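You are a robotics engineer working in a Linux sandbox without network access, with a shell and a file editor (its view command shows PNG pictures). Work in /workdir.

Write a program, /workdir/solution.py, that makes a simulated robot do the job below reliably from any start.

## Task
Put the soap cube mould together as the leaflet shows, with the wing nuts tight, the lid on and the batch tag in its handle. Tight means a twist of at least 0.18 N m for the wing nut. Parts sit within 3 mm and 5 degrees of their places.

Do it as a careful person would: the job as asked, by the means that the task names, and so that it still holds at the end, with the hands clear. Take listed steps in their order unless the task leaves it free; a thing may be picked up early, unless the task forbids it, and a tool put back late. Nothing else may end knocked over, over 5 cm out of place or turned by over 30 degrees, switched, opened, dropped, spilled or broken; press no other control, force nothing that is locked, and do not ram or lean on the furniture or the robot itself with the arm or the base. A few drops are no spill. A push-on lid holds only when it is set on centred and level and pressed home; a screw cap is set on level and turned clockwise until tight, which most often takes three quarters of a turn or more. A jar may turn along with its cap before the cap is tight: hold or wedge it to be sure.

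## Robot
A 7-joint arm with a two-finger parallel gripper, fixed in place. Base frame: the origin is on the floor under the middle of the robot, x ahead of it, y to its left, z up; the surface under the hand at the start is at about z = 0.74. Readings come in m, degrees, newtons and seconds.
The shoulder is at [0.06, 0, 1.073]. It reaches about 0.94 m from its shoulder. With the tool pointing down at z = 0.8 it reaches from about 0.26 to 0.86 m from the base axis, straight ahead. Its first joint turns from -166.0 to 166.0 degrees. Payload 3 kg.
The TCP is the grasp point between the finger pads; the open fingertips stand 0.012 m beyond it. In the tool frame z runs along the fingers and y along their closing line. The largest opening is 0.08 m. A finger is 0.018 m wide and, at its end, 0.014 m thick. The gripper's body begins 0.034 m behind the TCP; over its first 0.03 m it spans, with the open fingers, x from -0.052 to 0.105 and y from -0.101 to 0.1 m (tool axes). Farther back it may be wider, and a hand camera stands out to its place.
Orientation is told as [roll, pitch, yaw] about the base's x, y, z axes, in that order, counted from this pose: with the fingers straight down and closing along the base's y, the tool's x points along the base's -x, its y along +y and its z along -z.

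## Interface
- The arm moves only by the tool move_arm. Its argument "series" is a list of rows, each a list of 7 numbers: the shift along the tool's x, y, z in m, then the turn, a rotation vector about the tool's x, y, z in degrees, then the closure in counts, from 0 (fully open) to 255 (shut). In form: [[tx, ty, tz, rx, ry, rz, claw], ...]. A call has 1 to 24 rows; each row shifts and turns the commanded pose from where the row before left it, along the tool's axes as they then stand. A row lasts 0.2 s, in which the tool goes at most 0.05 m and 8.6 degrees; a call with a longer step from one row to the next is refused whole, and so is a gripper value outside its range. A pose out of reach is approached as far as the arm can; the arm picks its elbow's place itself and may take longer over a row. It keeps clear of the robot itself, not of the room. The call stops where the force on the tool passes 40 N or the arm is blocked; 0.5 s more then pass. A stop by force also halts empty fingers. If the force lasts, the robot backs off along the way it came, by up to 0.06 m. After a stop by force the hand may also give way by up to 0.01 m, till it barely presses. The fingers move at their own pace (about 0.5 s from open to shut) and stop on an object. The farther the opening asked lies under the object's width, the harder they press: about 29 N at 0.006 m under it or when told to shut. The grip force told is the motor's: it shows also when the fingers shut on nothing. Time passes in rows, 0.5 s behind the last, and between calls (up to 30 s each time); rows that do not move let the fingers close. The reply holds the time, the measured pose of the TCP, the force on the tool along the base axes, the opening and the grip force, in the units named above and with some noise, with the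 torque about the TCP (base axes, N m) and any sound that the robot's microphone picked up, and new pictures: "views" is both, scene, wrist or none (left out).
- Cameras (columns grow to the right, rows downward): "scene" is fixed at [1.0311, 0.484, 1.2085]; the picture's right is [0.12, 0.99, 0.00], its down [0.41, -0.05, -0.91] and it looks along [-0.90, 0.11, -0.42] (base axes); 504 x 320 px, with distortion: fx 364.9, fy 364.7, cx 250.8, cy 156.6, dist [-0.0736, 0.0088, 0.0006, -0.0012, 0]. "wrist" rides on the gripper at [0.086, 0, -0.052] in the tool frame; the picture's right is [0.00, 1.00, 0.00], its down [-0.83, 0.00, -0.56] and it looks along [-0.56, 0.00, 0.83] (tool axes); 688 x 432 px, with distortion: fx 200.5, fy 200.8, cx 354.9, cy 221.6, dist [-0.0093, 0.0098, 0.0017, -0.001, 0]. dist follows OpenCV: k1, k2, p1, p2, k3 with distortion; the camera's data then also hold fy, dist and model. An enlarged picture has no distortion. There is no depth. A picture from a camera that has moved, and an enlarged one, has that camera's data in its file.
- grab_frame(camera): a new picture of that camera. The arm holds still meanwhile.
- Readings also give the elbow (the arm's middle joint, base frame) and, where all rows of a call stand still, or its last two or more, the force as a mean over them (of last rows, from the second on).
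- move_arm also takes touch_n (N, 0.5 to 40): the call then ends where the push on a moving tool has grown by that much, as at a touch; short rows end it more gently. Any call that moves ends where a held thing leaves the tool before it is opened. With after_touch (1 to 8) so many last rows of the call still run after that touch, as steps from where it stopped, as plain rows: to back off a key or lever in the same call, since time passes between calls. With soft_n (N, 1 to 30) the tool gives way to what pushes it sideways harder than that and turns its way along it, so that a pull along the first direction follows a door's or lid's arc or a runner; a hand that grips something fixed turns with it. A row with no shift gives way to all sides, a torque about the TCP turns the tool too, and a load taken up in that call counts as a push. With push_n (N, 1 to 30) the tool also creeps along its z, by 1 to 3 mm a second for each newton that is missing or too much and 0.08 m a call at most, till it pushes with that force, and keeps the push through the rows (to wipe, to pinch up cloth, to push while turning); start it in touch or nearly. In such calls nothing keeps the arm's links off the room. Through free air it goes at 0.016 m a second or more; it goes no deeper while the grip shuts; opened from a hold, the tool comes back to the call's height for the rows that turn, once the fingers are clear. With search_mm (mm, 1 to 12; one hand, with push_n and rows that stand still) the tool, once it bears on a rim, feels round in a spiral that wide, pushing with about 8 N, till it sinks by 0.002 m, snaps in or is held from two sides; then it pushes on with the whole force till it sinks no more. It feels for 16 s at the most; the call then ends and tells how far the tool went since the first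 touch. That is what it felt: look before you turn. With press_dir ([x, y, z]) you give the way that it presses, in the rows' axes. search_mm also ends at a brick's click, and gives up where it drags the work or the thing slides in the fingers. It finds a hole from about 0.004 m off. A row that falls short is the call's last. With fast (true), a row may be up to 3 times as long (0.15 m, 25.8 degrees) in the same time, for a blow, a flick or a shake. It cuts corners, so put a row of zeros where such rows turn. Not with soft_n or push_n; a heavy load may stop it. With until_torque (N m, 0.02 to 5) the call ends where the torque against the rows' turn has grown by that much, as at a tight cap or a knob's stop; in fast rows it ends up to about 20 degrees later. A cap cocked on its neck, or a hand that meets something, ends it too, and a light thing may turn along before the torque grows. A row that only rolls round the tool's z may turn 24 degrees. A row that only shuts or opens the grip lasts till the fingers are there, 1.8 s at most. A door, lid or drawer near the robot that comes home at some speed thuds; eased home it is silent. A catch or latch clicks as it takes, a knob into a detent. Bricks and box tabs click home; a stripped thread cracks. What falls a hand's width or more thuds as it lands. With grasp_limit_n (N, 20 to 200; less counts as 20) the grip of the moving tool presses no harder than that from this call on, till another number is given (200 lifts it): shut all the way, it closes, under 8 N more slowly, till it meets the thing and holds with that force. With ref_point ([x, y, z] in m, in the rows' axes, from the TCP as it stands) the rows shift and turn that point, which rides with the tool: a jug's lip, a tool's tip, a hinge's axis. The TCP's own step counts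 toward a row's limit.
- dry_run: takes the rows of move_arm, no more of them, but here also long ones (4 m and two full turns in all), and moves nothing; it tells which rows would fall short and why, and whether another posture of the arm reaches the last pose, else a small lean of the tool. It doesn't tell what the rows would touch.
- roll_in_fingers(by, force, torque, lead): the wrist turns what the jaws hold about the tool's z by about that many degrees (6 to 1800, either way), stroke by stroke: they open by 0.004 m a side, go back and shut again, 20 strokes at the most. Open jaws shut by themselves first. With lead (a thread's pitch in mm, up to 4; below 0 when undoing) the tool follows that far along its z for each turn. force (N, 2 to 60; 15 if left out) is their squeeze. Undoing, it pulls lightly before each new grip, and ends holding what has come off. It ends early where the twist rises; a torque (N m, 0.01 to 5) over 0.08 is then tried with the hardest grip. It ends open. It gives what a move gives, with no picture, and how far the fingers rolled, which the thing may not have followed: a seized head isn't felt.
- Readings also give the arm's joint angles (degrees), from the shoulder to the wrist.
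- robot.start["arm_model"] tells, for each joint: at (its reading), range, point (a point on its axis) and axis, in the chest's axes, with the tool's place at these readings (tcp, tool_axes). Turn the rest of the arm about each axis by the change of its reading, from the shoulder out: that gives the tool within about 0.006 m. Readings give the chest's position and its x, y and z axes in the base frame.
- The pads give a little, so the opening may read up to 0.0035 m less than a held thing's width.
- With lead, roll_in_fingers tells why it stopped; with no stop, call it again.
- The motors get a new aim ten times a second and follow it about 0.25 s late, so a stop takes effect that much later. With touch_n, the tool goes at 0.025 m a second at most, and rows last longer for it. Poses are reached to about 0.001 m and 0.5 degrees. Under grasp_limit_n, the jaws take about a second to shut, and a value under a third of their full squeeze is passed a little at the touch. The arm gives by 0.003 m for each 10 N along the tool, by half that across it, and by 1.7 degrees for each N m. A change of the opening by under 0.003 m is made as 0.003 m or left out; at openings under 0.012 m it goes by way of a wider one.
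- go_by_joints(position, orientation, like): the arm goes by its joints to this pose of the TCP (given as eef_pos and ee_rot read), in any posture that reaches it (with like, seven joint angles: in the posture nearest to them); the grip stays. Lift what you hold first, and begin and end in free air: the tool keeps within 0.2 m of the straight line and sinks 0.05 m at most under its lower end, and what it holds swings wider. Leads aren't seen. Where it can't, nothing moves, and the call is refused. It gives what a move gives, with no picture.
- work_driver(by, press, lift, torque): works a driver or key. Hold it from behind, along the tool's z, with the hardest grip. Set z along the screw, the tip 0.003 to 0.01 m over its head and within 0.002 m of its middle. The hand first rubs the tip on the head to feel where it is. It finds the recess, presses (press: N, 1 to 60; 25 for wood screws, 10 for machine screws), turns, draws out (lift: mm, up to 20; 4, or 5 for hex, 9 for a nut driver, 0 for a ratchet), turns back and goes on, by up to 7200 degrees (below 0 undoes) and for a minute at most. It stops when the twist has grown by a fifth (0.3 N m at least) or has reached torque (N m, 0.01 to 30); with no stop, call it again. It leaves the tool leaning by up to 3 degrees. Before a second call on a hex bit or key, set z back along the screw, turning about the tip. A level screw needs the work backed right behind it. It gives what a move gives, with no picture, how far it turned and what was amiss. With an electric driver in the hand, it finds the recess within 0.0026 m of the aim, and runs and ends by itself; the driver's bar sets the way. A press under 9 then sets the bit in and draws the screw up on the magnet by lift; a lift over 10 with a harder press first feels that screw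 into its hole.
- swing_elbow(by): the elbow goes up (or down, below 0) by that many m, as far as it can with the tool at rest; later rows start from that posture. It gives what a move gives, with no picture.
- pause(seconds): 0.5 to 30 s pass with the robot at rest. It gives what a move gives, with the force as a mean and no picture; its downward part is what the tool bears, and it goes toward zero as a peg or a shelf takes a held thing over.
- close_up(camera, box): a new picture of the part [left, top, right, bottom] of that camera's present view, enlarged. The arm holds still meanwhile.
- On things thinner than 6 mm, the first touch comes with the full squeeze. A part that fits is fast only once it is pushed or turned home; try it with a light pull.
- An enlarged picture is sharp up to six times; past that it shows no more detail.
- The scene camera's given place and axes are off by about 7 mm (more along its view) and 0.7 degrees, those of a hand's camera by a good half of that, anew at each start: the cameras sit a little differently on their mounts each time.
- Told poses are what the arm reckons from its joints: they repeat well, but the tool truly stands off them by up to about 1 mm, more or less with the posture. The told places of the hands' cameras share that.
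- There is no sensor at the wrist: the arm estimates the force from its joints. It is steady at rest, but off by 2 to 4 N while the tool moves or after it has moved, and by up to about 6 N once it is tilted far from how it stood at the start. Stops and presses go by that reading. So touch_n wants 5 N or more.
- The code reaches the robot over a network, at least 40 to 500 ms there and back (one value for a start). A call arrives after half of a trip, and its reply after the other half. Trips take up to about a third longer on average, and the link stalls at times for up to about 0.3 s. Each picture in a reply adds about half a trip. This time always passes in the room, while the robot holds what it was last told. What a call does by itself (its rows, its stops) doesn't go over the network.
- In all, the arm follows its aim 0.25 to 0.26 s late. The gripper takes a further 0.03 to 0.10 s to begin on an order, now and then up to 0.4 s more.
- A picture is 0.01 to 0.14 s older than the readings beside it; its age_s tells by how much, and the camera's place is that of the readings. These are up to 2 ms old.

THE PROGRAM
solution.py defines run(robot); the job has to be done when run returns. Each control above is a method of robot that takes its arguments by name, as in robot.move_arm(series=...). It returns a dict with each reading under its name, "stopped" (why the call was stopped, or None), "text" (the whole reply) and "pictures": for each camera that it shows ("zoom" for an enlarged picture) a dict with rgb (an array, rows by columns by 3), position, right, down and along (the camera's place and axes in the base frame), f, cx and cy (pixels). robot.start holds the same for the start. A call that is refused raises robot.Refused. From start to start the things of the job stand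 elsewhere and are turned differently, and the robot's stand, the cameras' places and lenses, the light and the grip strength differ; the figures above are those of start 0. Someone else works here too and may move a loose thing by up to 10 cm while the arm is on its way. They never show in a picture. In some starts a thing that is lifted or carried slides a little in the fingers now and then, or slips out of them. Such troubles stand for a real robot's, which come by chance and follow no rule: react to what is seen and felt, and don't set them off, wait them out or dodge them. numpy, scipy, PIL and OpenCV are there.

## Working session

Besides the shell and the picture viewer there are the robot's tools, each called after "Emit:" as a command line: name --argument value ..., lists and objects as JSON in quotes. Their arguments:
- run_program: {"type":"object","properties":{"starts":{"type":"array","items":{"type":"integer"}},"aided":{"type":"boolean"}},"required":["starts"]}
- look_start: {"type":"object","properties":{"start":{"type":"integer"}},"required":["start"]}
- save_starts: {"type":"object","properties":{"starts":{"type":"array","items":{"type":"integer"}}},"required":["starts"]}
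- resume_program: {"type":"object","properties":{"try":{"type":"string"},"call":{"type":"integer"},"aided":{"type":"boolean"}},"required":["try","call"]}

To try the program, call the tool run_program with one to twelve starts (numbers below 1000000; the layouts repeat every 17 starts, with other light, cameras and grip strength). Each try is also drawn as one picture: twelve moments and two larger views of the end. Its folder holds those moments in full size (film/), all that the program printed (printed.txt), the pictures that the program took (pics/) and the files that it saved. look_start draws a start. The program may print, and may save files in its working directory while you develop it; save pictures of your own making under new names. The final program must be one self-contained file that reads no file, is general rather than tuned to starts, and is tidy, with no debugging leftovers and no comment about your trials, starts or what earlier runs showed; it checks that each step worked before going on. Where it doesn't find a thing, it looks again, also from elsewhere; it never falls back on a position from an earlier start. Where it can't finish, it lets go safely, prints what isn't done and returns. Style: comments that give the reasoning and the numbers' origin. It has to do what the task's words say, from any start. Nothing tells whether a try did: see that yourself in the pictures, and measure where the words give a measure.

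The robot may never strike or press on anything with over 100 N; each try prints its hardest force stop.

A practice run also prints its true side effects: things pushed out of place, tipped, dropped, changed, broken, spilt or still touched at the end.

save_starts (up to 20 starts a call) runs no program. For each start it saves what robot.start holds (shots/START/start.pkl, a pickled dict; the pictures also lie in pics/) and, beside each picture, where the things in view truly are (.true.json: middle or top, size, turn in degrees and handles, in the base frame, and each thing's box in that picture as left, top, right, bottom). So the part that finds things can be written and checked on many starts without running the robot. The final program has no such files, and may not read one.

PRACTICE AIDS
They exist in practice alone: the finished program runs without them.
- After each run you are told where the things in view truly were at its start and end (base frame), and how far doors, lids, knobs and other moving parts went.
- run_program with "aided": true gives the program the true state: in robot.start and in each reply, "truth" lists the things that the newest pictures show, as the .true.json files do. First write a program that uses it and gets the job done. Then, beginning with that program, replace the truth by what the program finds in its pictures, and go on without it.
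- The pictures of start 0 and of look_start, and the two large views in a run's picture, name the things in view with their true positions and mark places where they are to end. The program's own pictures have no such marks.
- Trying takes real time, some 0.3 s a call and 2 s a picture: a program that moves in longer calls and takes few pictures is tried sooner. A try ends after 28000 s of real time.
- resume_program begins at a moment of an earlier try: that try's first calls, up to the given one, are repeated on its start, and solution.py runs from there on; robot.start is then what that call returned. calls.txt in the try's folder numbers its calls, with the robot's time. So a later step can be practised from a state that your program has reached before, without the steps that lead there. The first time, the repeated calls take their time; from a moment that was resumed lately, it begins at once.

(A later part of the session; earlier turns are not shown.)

Emit:
run_program --starts '[0,1,3,4,5,8,9,10,11,13,15,16]'

```text
start 0: the program ran to its end; ended at 2116 s after 1227 calls; force stops 0; side effects: none; picture: runs/070_start0/film.png
truly, at the start (base frame, m): cube mould base middle [0.165, 0.67, 0.793], turned 0.0 degrees; long mould wall middle [-0.115, 0.565, 0.774], turned 0.0 degrees; short mould wall middle [0.52, 0.605, 0.774], turned -90.0 degrees; long divider middle [0.46, 0.75, 0.771], turned 0.0 degrees; clamp bar middle [0.165, 0.535, 0.762], turned 90.0 degrees; long mould wall middle [-0.115, 0.51, 0.774], turned 180.0 degrees; short mould wall middle [0.565, 0.605, 0.774], turned 90.0 degrees; long divider middle [0.46, 0.708, 0.771], turned 0.0 degrees; clamp bar middle [0.165, 0.473, 0.762], turned 90.0 degrees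; short divider middle [0.35, 0.605, 0.771], turned 90.0 degrees; short divider middle [0.391, 0.605, 0.771], turned 90.0 degrees; short divider middle [0.432, 0.605, 0.771], turned 90.0 degrees; short divider middle [0.473, 0.605, 0.771], turned 90.0 degrees; mould lid middle [-0.167, 0.719, 0.767], turned 18.0 degrees; batch tag middle [0.535, 0.49, 0.774], turned 0.0 degrees; wing nut middle [0.452, 0.469, 0.758], turned 166.0 degrees
truly, at the end (base frame, m): cube mould base middle [0.166, 0.67, 0.793], turned 0.0 degrees; long mould wall middle [0.165, 0.74, 0.794], turned 0.0 degrees; short mould wall middle [0.271, 0.671, 0.794], turned -90.0 degrees; long divider middle [0.165, 0.649, 0.791], turned 0.0 degrees; clamp bar middle [0.29, 0.67, 0.824], turned 0.0 degrees; long mould wall middle [0.165, 0.6, 0.794], turned 180.0 degrees; short mould wall middle [0.06, 0.67, 0.794], turned 90.0 degrees; long divider middle [0.165, 0.69, 0.791], turned 0.0 degrees; clamp bar middle [0.041, 0.67, 0.824], turned 180.0 degrees; short divider middle [0.105, 0.669, 0.791], turned -90.0 degrees; short divider middle [0.144, 0.67, 0.791], turned 90.0 degrees; short divider middle [0.185, 0.67, 0.791], turned 90.0 degrees; short divider middle [0.226, 0.67, 0.791], turned 90.0 degrees; mould lid middle [0.166, 0.67, 0.832], turned 0.0 degrees; batch tag middle [0.165, 0.67, 0.861], turned 0.0 degrees; wing nut middle [0.29, 0.599, 0.838], turned -31.0 degrees
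injected long wall; looking again
injected short divider; looking again
injected nut; looking again
injected nut; looking again
injected nut; looking again
injected nut; looking again
injected batch tag; looking again
real s 4005 cpu 423

start 1: the program ran to its end; ended at 2656 s after 1489 calls; force stops 0; side effects: wj mould nut2 on the floor; picture: runs/070_start1/film.png
truly, at the start (base frame, m): cube mould base middle [0.16, 0.622, 0.793], turned 0.0 degrees; long mould wall middle [-0.158, 0.519, 0.774], turned -3.0 degrees; short mould wall middle [0.515, 0.557, 0.774], turned -90.0 degrees; long divider middle [0.455, 0.702, 0.771], turned 0.0 degrees; clamp bar middle [0.16, 0.487, 0.762], turned 90.0 degrees; long mould wall middle [-0.097, 0.415, 0.774], turned -8.0 degrees; short mould wall middle [0.56, 0.558, 0.774], turned 90.0 degrees; long divider middle [0.455, 0.66, 0.771], turned 0.0 degrees; clamp bar middle [0.16, 0.425, 0.762], turned 90.0 degrees; short divider middle [0.345, 0.557, 0.771], turned 90.0 degrees; short divider middle [0.386, 0.557, 0.771], turned 90.0 degrees; short divider middle [0.427, 0.557, 0.771], turned 90.0 degrees; short divider middle [0.468, 0.557, 0.771], turned 90.0 degrees; mould lid middle [-0.13, 0.685, 0.767], turned -8.0 degrees; batch tag middle [0.53, 0.443, 0.774], turned 0.0 degrees; wing nut middle [0.347, 0.442, 0.758], turned -175.0 degrees
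truly, at the end (base frame, m): cube mould base middle [0.16, 0.621, 0.793], turned 0.0 degrees; long mould wall middle [0.16, 0.692, 0.794], turned 0.0 degrees; short mould wall middle [0.266, 0.622, 0.794], turned -90.0 degrees; long divider middle [0.159, 0.602, 0.791], turned 0.0 degrees; clamp bar middle [0.284, 0.621, 0.824], turned -1.0 degrees; long mould wall middle [0.159, 0.552, 0.794], turned 180.0 degrees; short mould wall middle [0.054, 0.624, 0.794], turned 90.0 degrees; long divider middle [0.16, 0.643, 0.791], turned 0.0 degrees; clamp bar middle [0.035, 0.622, 0.824], turned 180.0 degrees; short divider middle [0.099, 0.623, 0.791], turned -90.0 degrees; short divider middle [0.139, 0.623, 0.791], turned -90.0 degrees; short divider middle [0.179, 0.622, 0.791], turned 90.0 degrees; short divider middle [0.22, 0.622, 0.791], turned 90.0 degrees; mould lid middle [0.161, 0.621, 0.832], turned -1.0 degrees; batch tag middle [0.16, 0.622, 0.861], turned 179.0 degrees; wing nut middle [0.035, 0.552, 0.838], turned -3.0 degrees
injected long wall; looking again
injected short divider; looking again
injected nut; looking again
injected nut; looking again
injected nut; looking again
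no wing nut was found; looking again
no wing nut was found; looking again
no wing nut was found; looking again
GAVE UP wing nut no wing nut was found
injected batch tag; looking again
real s 4692 cpu 594

start 3: the program ran to its end; ended at 2948 s after 1509 calls; force stops 0; side effects: none; picture: runs/070_start3/film.png
truly, at the start (base frame, m): cube mould base middle [0.116, 0.678, 0.793], turned -1.0 degrees; long mould wall middle [-0.166, 0.579, 0.774], turned -1.0 degrees; short mould wall middle [0.469, 0.605, 0.774], turned -91.0 degrees; long divider middle [0.413, 0.752, 0.771], turned -1.0 degrees; clamp bar middle [0.113, 0.543, 0.762], turned 89.0 degrees; long mould wall middle [-0.21, 0.469, 0.774], turned 171.0 degrees; short mould wall middle [0.515, 0.604, 0.774], turned 89.0 degrees; long divider middle [0.412, 0.71, 0.771], turned -1.0 degrees; clamp bar middle [0.112, 0.481, 0.762], turned 89.0 degrees; short divider middle [0.299, 0.609, 0.771], turned 89.0 degrees; short divider middle [0.34, 0.608, 0.771], turned 89.0 degrees; short divider middle [0.381, 0.607, 0.771], turned 89.0 degrees; short divider middle [0.422, 0.606, 0.771], turned 89.0 degrees; mould lid middle [-0.188, 0.718, 0.767], turned -179.0 degrees; batch tag middle [0.482, 0.49, 0.774], turned -1.0 degrees; wing nut middle [0.247, 0.5, 0.758], turned 89.0 degrees
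truly, at the end (base frame, m): cube mould base middle [0.116, 0.674, 0.793], turned -3.0 degrees; long mould wall middle [0.12, 0.744, 0.794], turned -3.0 degrees; short mould wall middle [0.221, 0.668, 0.794], turned -93.0 degrees; long divider middle [0.114, 0.653, 0.791], turned -3.0 degrees; clamp bar middle [0.24, 0.667, 0.824], turned -3.0 degrees; long mould wall middle [0.112, 0.604, 0.794], turned 177.0 degrees; short mould wall middle [0.011, 0.68, 0.794], turned 87.0 degrees; long divider middle [0.117, 0.695, 0.791], turned -3.0 degrees; clamp bar middle [-0.009, 0.681, 0.824], turned 177.0 degrees; short divider middle [0.054, 0.677, 0.791], turned -93.0 degrees; short divider middle [0.095, 0.675, 0.791], turned -93.0 degrees; short divider middle [0.136, 0.672, 0.791], turned 87.0 degrees; short divider middle [0.176, 0.67, 0.791], turned 87.0 degrees; mould lid middle [0.116, 0.674, 0.832], turned 177.0 degrees; batch tag middle [0.116, 0.674, 0.861], turned 177.0 degrees; wing nut middle [-0.013, 0.611, 0.838], turned 180.0 degrees
injected long wall; looking again
the arm was stopped on its way: stopped in row 5: the held thing left the tool; the commanded pose is now the measured one; looking again
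injected short divider; looking again
move_arm was refused: row 1 steps farther than a row can; nothing moved; looking again
injected nut; looking again
the wing nut has slipped out of the fingers; looking again
injected nut; looking again
injected nut; looking again
the arm was stopped on its way: stopped in row 3: the held thing left the tool; the commanded pose is now the measured one; looking again
injected batch tag; looking again
real s 5198 cpu 532

start 4: the program ran to its end; ended at 3406 s after 1679 calls; force stops 1, the hardest at 40 N; side effects: none; picture: runs/070_start4/film.png
truly, at the start (base frame, m): cube mould base middle [0.118, 0.616, 0.793], turned -1.0 degrees; long mould wall middle [-0.164, 0.516, 0.774], turned -1.0 degrees; short mould wall middle [0.472, 0.544, 0.774], turned -91.0 degrees; long divider middle [0.415, 0.69, 0.771], turned -1.0 degrees; clamp bar middle [0.116, 0.481, 0.762], turned 89.0 degrees; long mould wall middle [-0.26, 0.462, 0.774], turned 176.0 degrees; short mould wall middle [0.517, 0.543, 0.774], turned 89.0 degrees; long divider middle [0.414, 0.648, 0.771], turned -1.0 degrees; clamp bar middle [0.114, 0.419, 0.762], turned 89.0 degrees; short divider middle [0.302, 0.547, 0.771], turned 89.0 degrees; short divider middle [0.343, 0.546, 0.771], turned 89.0 degrees; short divider middle [0.384, 0.546, 0.771], turned 89.0 degrees; short divider middle [0.425, 0.545, 0.771], turned 89.0 degrees; mould lid middle [-0.259, 0.663, 0.767], turned 10.0 degrees; batch tag middle [0.485, 0.428, 0.774], turned -1.0 degrees; wing nut middle [0.235, 0.385, 0.758], turned -34.0 degrees
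truly, at the end (base frame, m): cube mould base middle [0.117, 0.616, 0.793], turned -1.0 degrees; long mould wall middle [0.118, 0.686, 0.794], turned -1.0 degrees; short mould wall middle [0.223, 0.614, 0.794], turned -91.0 degrees; long divider middle [0.117, 0.596, 0.791], turned -1.0 degrees; clamp bar middle [0.242, 0.613, 0.824], turned -1.0 degrees; long mould wall middle [0.115, 0.546, 0.794], turned 179.0 degrees; short mould wall middle [0.011, 0.618, 0.794], turned 89.0 degrees; long divider middle [0.117, 0.637, 0.791], turned -1.0 degrees; clamp bar middle [-0.007, 0.618, 0.824], turned 179.0 degrees; short divider middle [0.137, 0.616, 0.791], turned 89.0 degrees; short divider middle [0.177, 0.615, 0.791], turned 89.0 degrees; short divider middle [0.056, 0.618, 0.791], turned -91.0 degrees; short divider middle [0.096, 0.617, 0.791], turned 89.0 degrees; mould lid middle [0.118, 0.616, 0.832], turned -1.0 degrees; batch tag middle [0.119, 0.616, 0.861], turned -1.0 degrees; wing nut middle [-0.259, 0.468, 0.758], turned 28.0 degrees
injected short wall; looking again
the fingers missed the short wall; looking again
the fingers missed the short wall; looking again
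the hand finds no room at the short divider; looking again
injected short divider; looking again
the short divider is not where it was; looking again
injected nut at stud; looking again
injected nut at stud; looking again
injected nut; looking again
injected nut; looking again
the arm was stopped on its way: the arm was blocked (arm near the robot's body); the commanded pose is now the measured one; looking again
the wing nut has slipped out of the fingers; looking again
GAVE UP wing nut the wing nut has slipped out of the fingers
injected batch tag; looking again
real s 5624 cpu 774

start 5: the program ran to its end; ended at 2472 s after 1353 calls; force stops 1, the hardest at 51 N; side effects: none; picture: runs/070_start5/film.png
truly, at the start (base frame, m): cube mould base middle [0.143, 0.619, 0.793], turned 1.0 degrees; long mould wall middle [-0.189, 0.524, 0.774], turned 0.0 degrees; short mould wall middle [0.498, 0.56, 0.774], turned -89.0 degrees; long divider middle [0.436, 0.704, 0.771], turned 1.0 degrees; clamp bar middle [0.145, 0.484, 0.762], turned 91.0 degrees; long mould wall middle [-0.135, 0.454, 0.774], turned -179.0 degrees; short mould wall middle [0.544, 0.561, 0.774], turned 91.0 degrees; long divider middle [0.437, 0.662, 0.771], turned 1.0 degrees; clamp bar middle [0.146, 0.422, 0.762], turned 91.0 degrees; short divider middle [0.329, 0.557, 0.771], turned 91.0 degrees; short divider middle [0.37, 0.558, 0.771], turned 91.0 degrees; short divider middle [0.411, 0.559, 0.771], turned 91.0 degrees; short divider middle [0.452, 0.559, 0.771], turned 91.0 degrees; mould lid middle [-0.143, 0.634, 0.767], turned 1.0 degrees; batch tag middle [0.516, 0.445, 0.774], turned 1.0 degrees; wing nut middle [0.438, 0.376, 0.747], turned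 168.0 degrees
truly, at the end (base frame, m): cube mould base middle [0.143, 0.618, 0.793], turned 1.0 degrees; long mould wall middle [0.142, 0.688, 0.794], turned 1.0 degrees; short mould wall middle [0.25, 0.62, 0.794], turned -89.0 degrees; long divider middle [0.144, 0.598, 0.791], turned 1.0 degrees; clamp bar middle [0.267, 0.62, 0.824], turned 1.0 degrees; long mould wall middle [0.145, 0.548, 0.794], turned -179.0 degrees; short mould wall middle [0.038, 0.617, 0.794], turned 91.0 degrees; long divider middle [0.143, 0.639, 0.791], turned 1.0 degrees; clamp bar middle [0.018, 0.616, 0.824], turned -179.0 degrees; short divider middle [0.083, 0.618, 0.791], turned -89.0 degrees; short divider middle [0.124, 0.619, 0.791], turned 91.0 degrees; short divider middle [0.164, 0.619, 0.791], turned 91.0 degrees; short divider middle [0.204, 0.619, 0.791], turned 91.0 degrees; mould lid middle [0.144, 0.618, 0.832], turned 1.0 degrees; batch tag middle [0.144, 0.618, 0.861], turned 1.0 degrees; wing nut middle [0.018, 0.686, 0.838], turned 178.0 degrees
injected long wall; looking again
the arm was stopped on its way: the force on the tool passed its limit at 51 N (the readings are from after the stop); the commanded pose is now the measured one; looking again
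injected short divider; looking again
injected nut; looking again
injected nut; looking again
injected nut; looking again
injected nut; looking again
injected batch tag; looking again
real s 4508 cpu 500

start 8: the program ran to its end; ended at 2061 s after 1199 calls; force stops 0; side effects: none; picture: runs/070_start8/film.png
truly, at the start (base frame, m): cube mould base middle [0.1, 0.706, 0.793], turned 0.0 degrees; long mould wall middle [-0.18, 0.6, 0.774], turned 0.0 degrees; short mould wall middle [0.455, 0.642, 0.774], turned -90.0 degrees; long divider middle [0.394, 0.787, 0.771], turned 0.0 degrees; clamp bar middle [0.1, 0.571, 0.762], turned 90.0 degrees; long mould wall middle [-0.137, 0.505, 0.774], turned -179.0 degrees; short mould wall middle [0.5, 0.642, 0.774], turned 90.0 degrees; long divider middle [0.395, 0.745, 0.771], turned 0.0 degrees; clamp bar middle [0.1, 0.509, 0.762], turned 90.0 degrees; short divider middle [0.285, 0.642, 0.771], turned 90.0 degrees; short divider middle [0.326, 0.642, 0.771], turned 90.0 degrees; short divider middle [0.367, 0.642, 0.771], turned 90.0 degrees; short divider middle [0.408, 0.642, 0.771], turned 90.0 degrees; mould lid middle [-0.182, 0.752, 0.767], turned 90.0 degrees; batch tag middle [0.47, 0.527, 0.774], turned 0.0 degrees; wing nut middle [0.237, 0.586, 0.758], turned 98.0 degrees
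truly, at the end (base frame, m): cube mould base middle [0.1, 0.705, 0.793], turned 0.0 degrees; long mould wall middle [0.1, 0.776, 0.794], turned 0.0 degrees; short mould wall middle [0.205, 0.706, 0.794], turned -90.0 degrees; long divider middle [0.099, 0.686, 0.791], turned 0.0 degrees; clamp bar middle [0.224, 0.705, 0.824], turned -1.0 degrees; long mould wall middle [0.099, 0.636, 0.794], turned 180.0 degrees; short mould wall middle [-0.006, 0.707, 0.794], turned 90.0 degrees; long divider middle [0.099, 0.727, 0.791], turned 0.0 degrees; clamp bar middle [-0.025, 0.706, 0.824], turned 0.0 degrees; short divider middle [0.039, 0.706, 0.791], turned -90.0 degrees; short divider middle [0.079, 0.706, 0.791], turned -90.0 degrees; short divider middle [0.12, 0.707, 0.791], turned 90.0 degrees; short divider middle [0.16, 0.707, 0.791], turned 90.0 degrees; mould lid middle [0.1, 0.706, 0.832], turned 180.0 degrees; batch tag middle [0.1, 0.704, 0.861], turned 0.0 degrees; wing nut middle [0.224, 0.635, 0.838], turned -13.0 degrees
injected short wall; looking again
injected short divider; looking again
injected nut at stud; looking again
injected nut; looking again
a wing nut is not where it was; looking again
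injected nut; looking again
injected nut; looking again
injected batch tag; looking again
real s 3938 cpu 411

start 9: the program ran to its end; ended at 2966 s after 1532 calls; force stops 0; side effects: none; picture: runs/070_start9/film.png
truly, at the start (base frame, m): cube mould base middle [0.411, 0.601, 0.793], turned -45.0 degrees; long mould wall middle [0.139, 0.724, 0.774], turned -45.0 degrees; short mould wall middle [0.617, 0.304, 0.774], turned -135.0 degrees; long divider middle [0.677, 0.449, 0.771], turned -45.0 degrees; clamp bar middle [0.316, 0.505, 0.762], turned 45.0 degrees; long mould wall middle [0.1, 0.685, 0.774], turned 135.0 degrees; short mould wall middle [0.649, 0.272, 0.774], turned 45.0 degrees; long divider middle [0.647, 0.419, 0.771], turned -45.0 degrees; clamp bar middle [0.272, 0.461, 0.762], turned 45.0 degrees; short divider middle [0.496, 0.424, 0.771], turned 45.0 degrees; short divider middle [0.525, 0.395, 0.771], turned 45.0 degrees; short divider middle [0.554, 0.366, 0.771], turned 45.0 degrees; short divider middle [0.583, 0.337, 0.771], turned 45.0 degrees; mould lid middle [0.237, 0.827, 0.767], turned -47.0 degrees; batch tag middle [0.546, 0.212, 0.774], turned -45.0 degrees; wing nut middle [0.165, 0.527, 0.758], turned -106.0 degrees
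truly, at the end (base frame, m): cube mould base middle [0.411, 0.6, 0.793], turned -45.0 degrees; long mould wall middle [0.461, 0.649, 0.794], turned -45.0 degrees; short mould wall middle [0.487, 0.526, 0.794], turned -135.0 degrees; long divider middle [0.396, 0.586, 0.791], turned -45.0 degrees; clamp bar middle [0.499, 0.511, 0.824], turned -45.0 degrees; long mould wall middle [0.361, 0.551, 0.794], turned 135.0 degrees; short mould wall middle [0.336, 0.675, 0.794], turned 44.0 degrees; long divider middle [0.425, 0.615, 0.791], turned -45.0 degrees; clamp bar middle [0.323, 0.688, 0.824], turned -45.0 degrees; short divider middle [0.368, 0.643, 0.791], turned 44.0 degrees; short divider middle [0.492, 0.47, 0.769], turned 47.0 degrees; short divider middle [0.425, 0.586, 0.791], turned 44.0 degrees; short divider middle [0.454, 0.558, 0.791], turned 45.0 degrees; mould lid middle [0.411, 0.599, 0.832], turned -45.0 degrees; batch tag middle [0.411, 0.6, 0.861], turned -45.0 degrees; wing nut middle [0.548, 0.561, 0.838], turned -39.0 degrees
injected long wall; looking again
no grasp on the long wall serves at its seat; looking again
injected short divider; looking again
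the fingers missed the short divider; looking again
the fingers missed the short divider; looking again
GAVE UP short divider the fingers missed the short divider
injected nut at stud; looking again
injected nut; looking again
injected nut; looking again
injected nut; looking again
the lid is not where it was; looking again
injected batch tag; looking again
real s 4998 cpu 620

start 10: the program ran to its end; ended at 1756 s after 1179 calls; force stops 0; side effects: none; picture: runs/070_start10/film.png
truly, at the start (base frame, m): cube mould base middle [0.155, 0.721, 0.793], turned 0.0 degrees; long mould wall middle [-0.125, 0.615, 0.774], turned 0.0 degrees; short mould wall middle [0.51, 0.657, 0.774], turned -90.0 degrees; long divider middle [0.449, 0.802, 0.771], turned 0.0 degrees; clamp bar middle [0.155, 0.586, 0.762], turned 90.0 degrees; long mould wall middle [-0.161, 0.526, 0.774], turned 24.0 degrees; short mould wall middle [0.555, 0.658, 0.774], turned 90.0 degrees; long divider middle [0.449, 0.76, 0.771], turned 0.0 degrees; clamp bar middle [0.155, 0.524, 0.762], turned 90.0 degrees; short divider middle [0.34, 0.657, 0.771], turned 90.0 degrees; short divider middle [0.381, 0.657, 0.771], turned 90.0 degrees; short divider middle [0.422, 0.657, 0.771], turned 90.0 degrees; short divider middle [0.463, 0.657, 0.771], turned 90.0 degrees; mould lid middle [-0.187, 0.769, 0.767], turned 107.0 degrees; batch tag middle [0.525, 0.542, 0.774], turned 0.0 degrees; wing nut middle [0.421, 0.476, 0.747], turned -7.0 degrees
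truly, at the end (base frame, m): cube mould base middle [0.147, 0.721, 0.793], turned 1.0 degrees; long mould wall middle [0.146, 0.791, 0.794], turned 1.0 degrees; short mould wall middle [0.252, 0.723, 0.794], turned -89.0 degrees; long divider middle [0.146, 0.701, 0.791], turned 1.0 degrees; clamp bar middle [0.157, 0.533, 0.772], turned 180.0 degrees; long mould wall middle [0.147, 0.651, 0.794], turned -179.0 degrees; short mould wall middle [0.04, 0.719, 0.794], turned 91.0 degrees; long divider middle [0.146, 0.742, 0.791], turned 1.0 degrees; clamp bar middle [0.153, 0.524, 0.762], turned 90.0 degrees; short divider middle [0.085, 0.72, 0.791], turned 91.0 degrees; short divider middle [0.126, 0.721, 0.791], turned 91.0 degrees; short divider middle [0.166, 0.722, 0.791], turned 91.0 degrees; short divider middle [0.285, 0.751, 0.795], turned 1.0 degrees; mould lid middle [-0.189, 0.769, 0.767], turned 107.0 degrees; batch tag middle [0.523, 0.543, 0.774], turned 0.0 degrees; wing nut middle [0.421, 0.476, 0.747], turned -7.0 degrees
the fingers missed the clamp bar; looking again
injected long wall; looking again
injected short divider; looking again
the fingers missed the short divider; looking again
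the fingers missed the short divider; looking again
GAVE UP short divider the fingers missed the short divider
the clamp bar would not go in; looking again
the clamp bar would not go in; looking again
the clamp bar would not go in; looking again
GAVE UP clamp bar the clamp bar would not go in
real s 4913 cpu 481

start 11: the program ran to its end; ended at 2454 s after 1427 calls; force stops 0; side effects: none; picture: runs/070_start11/film.png
truly, at the start (base frame, m): cube mould base middle [0.2, 0.614, 0.793], turned 0.0 degrees; long mould wall middle [-0.079, 0.507, 0.774], turned 0.0 degrees; short mould wall middle [0.555, 0.552, 0.774], turned -90.0 degrees; long divider middle [0.494, 0.697, 0.771], turned 0.0 degrees; clamp bar middle [0.201, 0.479, 0.762], turned 90.0 degrees; long mould wall middle [-0.079, 0.452, 0.774], turned -180.0 degrees; short mould wall middle [0.601, 0.553, 0.774], turned 90.0 degrees; long divider middle [0.495, 0.655, 0.771], turned 0.0 degrees; clamp bar middle [0.202, 0.417, 0.762], turned 90.0 degrees; short divider middle [0.386, 0.551, 0.771], turned 90.0 degrees; short divider middle [0.427, 0.551, 0.771], turned 90.0 degrees; short divider middle [0.468, 0.552, 0.771], turned 90.0 degrees; short divider middle [0.509, 0.552, 0.771], turned 90.0 degrees; mould lid middle [-0.112, 0.677, 0.767], turned -92.0 degrees; batch tag middle [0.572, 0.437, 0.774], turned 0.0 degrees; wing nut middle [0.337, 0.44, 0.758], turned 90.0 degrees
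truly, at the end (base frame, m): cube mould base middle [0.2, 0.614, 0.793], turned 0.0 degrees; long mould wall middle [0.2, 0.685, 0.794], turned 0.0 degrees; short mould wall middle [0.305, 0.616, 0.794], turned -90.0 degrees; long divider middle [0.2, 0.594, 0.791], turned 1.0 degrees; clamp bar middle [0.325, 0.614, 0.824], turned 0.0 degrees; long mould wall middle [0.2, 0.544, 0.794], turned -180.0 degrees; short mould wall middle [0.093, 0.613, 0.794], turned 90.0 degrees; long divider middle [0.199, 0.635, 0.791], turned 1.0 degrees; clamp bar middle [0.075, 0.613, 0.824], turned -180.0 degrees; short divider middle [0.139, 0.614, 0.791], turned 90.0 degrees; short divider middle [0.179, 0.614, 0.791], turned -90.0 degrees; short divider middle [0.22, 0.615, 0.791], turned 90.0 degrees; short divider middle [0.26, 0.615, 0.791], turned 90.0 degrees; mould lid middle [0.199, 0.614, 0.832], turned -180.0 degrees; batch tag middle [0.2, 0.614, 0.861], turned 0.0 degrees; wing nut middle [0.076, 0.684, 0.838], turned 178.0 degrees
injected long wall; looking again
the long divider would not go in; looking again
injected short divider; looking again
injected nut; looking again
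injected nut; looking again
injected nut; looking again
injected nut; looking again
the lid is not where it was; looking again
injected batch tag; looking again
real s 4949 cpu 461

start 13: the program ran to its end; ended at 2196 s after 1237 calls; force stops 0; side effects: none; picture: runs/070_start13/film.png
truly, at the start (base frame, m): cube mould base middle [0.165, 0.72, 0.793], turned 0.0 degrees; long mould wall middle [-0.115, 0.615, 0.774], turned 0.0 degrees; short mould wall middle [0.52, 0.655, 0.774], turned -90.0 degrees; long divider middle [0.46, 0.8, 0.771], turned 0.0 degrees; clamp bar middle [0.165, 0.585, 0.762], turned 90.0 degrees; long mould wall middle [-0.19, 0.533, 0.774], turned 12.0 degrees; short mould wall middle [0.565, 0.655, 0.774], turned 90.0 degrees; long divider middle [0.46, 0.758, 0.771], turned 0.0 degrees; clamp bar middle [0.165, 0.523, 0.762], turned 90.0 degrees; short divider middle [0.35, 0.655, 0.771], turned 90.0 degrees; short divider middle [0.391, 0.655, 0.771], turned 90.0 degrees; short divider middle [0.432, 0.655, 0.771], turned 90.0 degrees; short divider middle [0.473, 0.655, 0.771], turned 90.0 degrees; mould lid middle [-0.134, 0.735, 0.767], turned -9.0 degrees; batch tag middle [0.535, 0.54, 0.774], turned 0.0 degrees; wing nut middle [0.297, 0.479, 0.751], turned -116.0 degrees
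truly, at the end (base frame, m): cube mould base middle [0.165, 0.72, 0.793], turned 0.0 degrees; long mould wall middle [0.165, 0.79, 0.794], turned 0.0 degrees; short mould wall middle [0.271, 0.72, 0.794], turned -90.0 degrees; long divider middle [0.165, 0.7, 0.791], turned 0.0 degrees; clamp bar middle [0.289, 0.72, 0.824], turned 0.0 degrees; long mould wall middle [0.165, 0.65, 0.794], turned -180.0 degrees; short mould wall middle [0.059, 0.72, 0.794], turned 90.0 degrees; long divider middle [0.165, 0.741, 0.791], turned 0.0 degrees; clamp bar middle [0.04, 0.721, 0.824], turned 0.0 degrees; short divider middle [0.104, 0.721, 0.791], turned -90.0 degrees; short divider middle [0.144, 0.72, 0.791], turned -90.0 degrees; short divider middle [0.185, 0.721, 0.791], turned 90.0 degrees; short divider middle [0.226, 0.721, 0.791], turned 90.0 degrees; mould lid middle [0.166, 0.72, 0.832], turned 0.0 degrees; batch tag middle [0.166, 0.721, 0.861], turned 0.0 degrees; wing nut middle [0.29, 0.65, 0.838], turned -24.0 degrees
injected short wall; looking again
injected short divider; looking again
injected nut at stud; looking again
injected nut at stud; looking again
injected nut; looking again
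injected nut; looking again
the fingers missed the lid; looking again
injected batch tag; looking again
real s 4153 cpu 381

start 15: the program ran to its end; ended at 3274 s after 1699 calls; force stops 4, the hardest at 45 N; side effects: none; picture: runs/070_start15/film.png
truly, at the start (base frame, m): cube mould base middle [0.107, 0.63, 0.793], turned 0.0 degrees; long mould wall middle [-0.27, 0.539, 0.774], turned -177.0 degrees; short mould wall middle [0.462, 0.565, 0.774], turned -90.0 degrees; long divider middle [0.402, 0.71, 0.771], turned 0.0 degrees; clamp bar middle [0.107, 0.495, 0.762], turned 90.0 degrees; long mould wall middle [-0.173, 0.47, 0.774], turned 180.0 degrees; short mould wall middle [0.507, 0.565, 0.774], turned 90.0 degrees; long divider middle [0.402, 0.668, 0.771], turned 0.0 degrees; clamp bar middle [0.107, 0.433, 0.762], turned 90.0 degrees; short divider middle [0.292, 0.565, 0.771], turned 90.0 degrees; short divider middle [0.333, 0.565, 0.771], turned 90.0 degrees; short divider middle [0.374, 0.565, 0.771], turned 90.0 degrees; short divider middle [0.415, 0.565, 0.771], turned 90.0 degrees; mould lid middle [-0.245, 0.724, 0.767], turned -48.0 degrees; batch tag middle [0.477, 0.45, 0.774], turned 0.0 degrees; wing nut middle [0.291, 0.407, 0.758], turned -127.0 degrees
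truly, at the end (base frame, m): cube mould base middle [0.107, 0.632, 0.793], turned 0.0 degrees; long mould wall middle [0.107, 0.562, 0.794], turned -180.0 degrees; short mould wall middle [0.212, 0.634, 0.794], turned -90.0 degrees; long divider middle [0.106, 0.612, 0.791], turned 0.0 degrees; clamp bar middle [0.232, 0.633, 0.827], turned 1.0 degrees; long mould wall middle [0.106, 0.702, 0.794], turned 0.0 degrees; short mould wall middle [0.001, 0.632, 0.794], turned 90.0 degrees; long divider middle [0.106, 0.653, 0.791], turned 0.0 degrees; clamp bar middle [-0.018, 0.631, 0.824], turned 0.0 degrees; short divider middle [0.045, 0.632, 0.791], turned -90.0 degrees; short divider middle [0.086, 0.632, 0.791], turned -90.0 degrees; short divider middle [0.277, 0.619, 0.802], turned 26.0 degrees; short divider middle [0.167, 0.633, 0.791], turned 90.0 degrees; mould lid middle [0.107, 0.632, 0.832], turned 0.0 degrees; batch tag middle [0.106, 0.632, 0.861], turned -180.0 degrees; wing nut middle [-0.017, 0.561, 0.838], turned -3.0 degrees
injected long wall; looking again
injected short divider; looking again
the fingers missed the short divider; looking again
the fingers missed the short divider; looking again
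GAVE UP short divider the fingers missed the short divider
injected nut; looking again
injected nut; looking again
injected nut; looking again
a wing nut is not where it was; looking again
the fingers missed the wing nut; looking again
the fingers met something beside a wing nut; looking again
the fingers missed the wing nut; looking again
GAVE UP wing nut the fingers missed the wing nut
the batch tag is not where it was; looking again
injected batch tag; looking again
no grasp on the batch tag serves at its seat; looking again
real s 5522 cpu 692

start 16: the program ran to its end; ended at 866 s after 374 calls; force stops 0; side effects: wj mould side0 on the floor; picture: runs/070_start16/film.png
truly, at the start (base frame, m): cube mould base middle [0.215, 0.67, 0.793], turned 0.0 degrees; long mould wall middle [-0.151, 0.554, 0.774], turned -3.0 degrees; short mould wall middle [0.57, 0.605, 0.774], turned -90.0 degrees; long divider middle [0.51, 0.75, 0.771], turned 0.0 degrees; clamp bar middle [0.215, 0.535, 0.762], turned 90.0 degrees; long mould wall middle [-0.149, 0.477, 0.774], turned -10.0 degrees; short mould wall middle [0.615, 0.605, 0.774], turned 90.0 degrees; long divider middle [0.51, 0.708, 0.771], turned 0.0 degrees; clamp bar middle [0.215, 0.473, 0.762], turned 90.0 degrees; short divider middle [0.4, 0.605, 0.771], turned 90.0 degrees; short divider middle [0.441, 0.605, 0.771], turned 90.0 degrees; short divider middle [0.482, 0.605, 0.771], turned 90.0 degrees; short divider middle [0.523, 0.605, 0.771], turned 90.0 degrees; mould lid middle [-0.14, 0.731, 0.767], turned -53.0 degrees; batch tag middle [0.585, 0.49, 0.774], turned 0.0 degrees; wing nut middle [0.641, 0.42, 0.747], turned 5.0 degrees
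truly, at the end (base frame, m): cube mould base middle [0.215, 0.67, 0.793], turned 0.0 degrees; short mould wall middle [0.57, 0.605, 0.774], turned -90.0 degrees; long divider middle [0.509, 0.748, 0.771], turned 0.0 degrees; clamp bar middle [0.215, 0.481, 0.772], turned 0.0 degrees; long mould wall middle [-0.149, 0.477, 0.774], turned -10.0 degrees; short mould wall middle [0.615, 0.605, 0.774], turned 90.0 degrees; long divider middle [0.51, 0.708, 0.771], turned 0.0 degrees; clamp bar middle [0.215, 0.473, 0.762], turned 90.0 degrees; short divider middle [0.4, 0.605, 0.771], turned 90.0 degrees; short divider middle [0.441, 0.605, 0.771], turned 90.0 degrees; short divider middle [0.482, 0.605, 0.771], turned 90.0 degrees; short divider middle [0.523, 0.605, 0.771], turned 90.0 degrees; mould lid middle [-0.14, 0.731, 0.767], turned -53.0 degrees; batch tag middle [0.585, 0.49, 0.774], turned 0.0 degrees; wing nut middle [0.637, 0.427, 0.747], turned 9.0 degrees; wing nut middle [0.527, 0.423, 0.747], turned -6.0 degrees
the arm was stopped on its way: stopped in row 4: the held thing left the tool; the commanded pose is now the measured one; looking again
the fingers missed the long wall; looking again
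the long wall is not where it was moved to; looking again
GAVE UP long wall the fingers missed the long wall
real s 1354 cpu 333
```

```bash
cd /workdir; for s in 9 10 15; do echo "--- $s"; grep -v "   mould \[\|mat \[\|mould again\|in seat\|survey" runs/070_start$s/dbg.txt | sed -n '/injected short div/,/GAVE UP/p' | cut -c1-165; done; echo "--- 16";  grep -v "   mould \[\|mat \[\|mould again\|in seat\|survey" runs/070_start16/dbg.txt | sed -n '/held thing/,$p' | cut -c1-165
```

```text
--- 9
[472|738] PRINT injected short divider; looking again
[518|878]   measured short divider near [662.71 443.94 776.42] at [679.34 443.41 781.22] tilt 162.26 yaw -44.65 fallen True 0.74
[518|878] ===== lay out short divider on face False stays False grasp 0 0 0 41.0 yaw 135
[525|878]   lifted 0.0 [ 1.9 -0.3 -2.6] [-0.04 -0.19 -0.07]
[525|878] PRINT the fingers missed the short divider; looking again
[570|1020]   measured short divider near [620.09 425.2  780.2 ] at [681.02 428.44 779.3 ] tilt 159.68 yaw -45.02 fallen True 0.77
[570|1020] ===== lay out short divider on face False stays False grasp 0 0 2 41.0 yaw 135
[577|1020]   lifted 0.0 [ 1.7 -0.1 -1.6] [-0.09  0.12  0.01]
[577|1020] PRINT the fingers missed the short divider; looking again
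[625|1168]   measured short divider near [616.79 437.71 767.42] at [683.8  429.11 772.62] tilt 159.09 yaw 135.45 fallen True 0.77
[625|1168] ===== lay out short divider on face False stays False grasp 32 0 0 41.0 yaw -45
[632|1168]   lifted 0.0 [ 0.5 -0.6 -0.5] [-0.13 -0.23  0.11]
[632|1168] PRINT GAVE UP short divider the fingers missed the short divider
--- 10
[399|376] PRINT injected short divider; looking again
[445|491]   measured short divider near [288.56 749.3  798.45] at [419.23 758.49 777.44] tilt 158.57 yaw -0.33 fallen True 0.86
[445|491] ===== lay out short divider on face False stays False grasp 53 28 0 41.0 yaw 169
[452|491]   lifted 0.0 [ 0.2 -2.5  1.5] [0.18 0.21 0.18]
[452|491] PRINT the fingers missed the short divider; looking again
[487|559]   measured short divider near [365.9  751.9  749.82] at [417.92 762.85 770.02] tilt 153.79 yaw -179.97 fallen True 0.83
[487|559] ===== lay out short divider on face False stays False grasp -53 -28 -6 44.0 yaw 170
[494|559]   lifted 0.0 [ 1.4 -3.7  0.3] [0.2  0.12 0.23]
[494|559] PRINT the fingers missed the short divider; looking again
[542|682]   measured short divider near [422.35 801.36 761.05] at [470.77 761.5  773.26] tilt 153.89 yaw -177.63 fallen True 0.66
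[562|780]   measured short divider near [288.39 749.15 798.22] at [428.93 763.42 769.45] tilt 158.67 yaw -0.01 fallen True 0.81
[562|780] ===== lay out short divider on face False stays False grasp 53 28 0 41.0 yaw 169
[569|780]   lifted 0.0 [-1.  -1.6  0.1] [ 0.06 -0.08  0.14]
[569|780] PRINT GAVE UP short divider the fingers missed the short divider
--- 15
[395|487] PRINT injected short divider; looking again
[438|618]   measured short divider near [374.68 665.43 775.31] at [418.1  710.19 760.56] tilt 152.33 yaw -179.71 fallen True 0.72
[438|618] ===== lay out short divider on face False stays False grasp 32 0 0 41.0 yaw 0
[445|618]   lifted 0.0 [ 1.2 -0.5 -2.7] [0.28 0.17 0.05]
[445|618] PRINT the fingers missed the short divider; looking again
[494|749]   measured short divider near [374.38 667.82 771.84] at [424.68 710.57 767.01] tilt 23.14 yaw 0.01 fallen True 0.76
[494|749] ===== short divider grasp 32 0 0 42.0 yaw 0 way 180.0 fallen t 837.6
[501|749]   lifted 0.0 [ 3.1 -0.8 -1.4] [0.06 0.24 0.04]
[501|749] PRINT the fingers missed the short divider; looking again
[546|884]   measured short divider near [361.42 713.59 764.5 ] at [414.91 565.09 771.26] tilt 0.0 yaw 90.03 fallen False 0.87
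[556|948]   measured short divider near [456.5  702.3  748.76] at [411.56 714.79 766.9 ] tilt 25.61 yaw 0.13 fallen True 0.66
[566|999]   measured short divider near [366.51 662.19 779.58] at [369.9  710.18 767.26] tilt 156.62 yaw -179.86 fallen True 0.71
[566|999] ===== lay out short divider on face False stays False grasp 0 0 0 41.0 yaw 0
[573|999]   lifted 0.0 [-0.3  0.7 -1.7] [-0.08 -0.03 -0.1 ]
[573|999] PRINT GAVE UP short divider the fingers missed the short divider
--- 16
[63|155]    stopped: stopped in row 4: the held thing left the tool; the commanded pose is  [-1.3  0.6  0.2] [ 0.11 -0.01 -0.04] 0.0
[63|155] PRINT the arm was stopped on its way: stopped in row 4: the held thing left the tool; the commanded pose is now the measured one; looking again
[100|248]   measured long wall near [-151.4   553.    748.77] at [-149.82  580.84  765.05] tilt 75.94 yaw -3.65 fallen True 0.88
[100|248] ===== lay out long wall on face True stays True grasp 50 0 -12 20.0 yaw 176
[106|248]   at ground [ 0.27 -0.36  3.69 -0.26  0.06  0.14] [-0.4  0.3  2.5]
[108|248]   lifted 52.8 [-1.2 -0.8 -3.5] [0.06 0.12 0.15]
[112|248]    stopped: stopped in row 18: the force on the tool changed by as much as was ask [ 0.4 -0.9  1.8] [0.02 0.1  0.11] 52.0
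[112|248]   set down [-0.44  0.46  4.87 -0.2  -0.1  -0.15] [ 0.4 -0.9  1.8] 52.0
[136|354]   measured long wall near [826.95 521.3  873.43] at [579.41 668.45 848.08] tilt 109.02 yaw -51.73 fallen True 0.8
[136|354] ===== lay out long wall on face True stays True grasp 0 12 4 273.0 yaw 78
[143|354]   lifted 0.0 [ 0.9  0.6 -1.2] [0.13 0.12 0.07]
[143|354] PRINT the fingers missed the long wall; looking again
[187|498]   measured long wall near [509.11 658.97 766.07] at [554.08 758.84 767.97] tilt 146.73 yaw -179.76 fallen True 0.5
[197|549]   measured long wall near [472.41 735.49 804.15] at [488.93 729.2  814.2 ] tilt 144.86 yaw 9.8 fallen True 0.53
[207|600]   measured long wall near [558.52 749.6  769.43] at [457.14 734.23 802.4 ] tilt 140.97 yaw 10.7 fallen True 0.51
[227|718]   measured long wall near [544.49 752.85 768.72] at [457.3  731.21 803.63] tilt 142.5 yaw 8.71 fallen True 0.52
[247|828]   measured long wall near [432.83 729.26 840.7 ] at [546.38 753.38 771.1 ] tilt 156.22 yaw 179.94 fallen True 0.62
[247|828] ===== drag long wall by [-25.48 -25.43   0.  ] lean 24.0 yaw -105.0 at [-54.24   9.14  62.38]
[252|828]   on top [-1.3   0.32  2.02 -0.    0.1  -0.  ] [-0.1 -0.3  3.7]
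[253|828]   dragged [-24.29 -21.74 -13.78] [1.7 0.9 1.1]
[265|881]   measured long wall near [520.9  727.95 771.1 ] at [482.56 727.87 809.42] tilt 145.72 yaw -0.02 fallen True 0.48
[265|881] PRINT the long wall is not where it was moved to; looking again
[303|978]   top -0.99 0.91
[303|978]   measured long wall near [520.9  727.95 748.77] at [542.89 731.72 772.33] tilt 56.51 yaw -179.94 fallen True 0.6
[314|1033]   measured long wall near [464.07 693.   804.52] at [484.86 720.74 824.18] tilt 140.09 yaw 14.7 fallen True 0.46
[344|1204]   measured long wall near [538.22 728.7  771.45] at [540.99 747.24 779.56] tilt 145.89 yaw -179.89 fallen True 0.39
[364|1340]   measured long wall near [212.04 823.15 821.61] at [365.65 612.83 843.83] tilt 87.78 yaw 4.5 fallen True 0.75
[364|1340] ===== lay out long wall on face True stays True grasp 0 0 0 17.0 yaw 4
[370|1340]   at ground [-0.24  0.15  4.02 -0.11  0.13  0.08] [ 0.  -2.1 -0.1]
[372|1340]   lifted 0.0 [-0.7 -1.6 -1.2] [ 0.11  0.08 -0.02]
[372|1340] PRINT GAVE UP long wall the fingers missed the long wall
[374|1340] PRINT real s 1354 cpu 333
```

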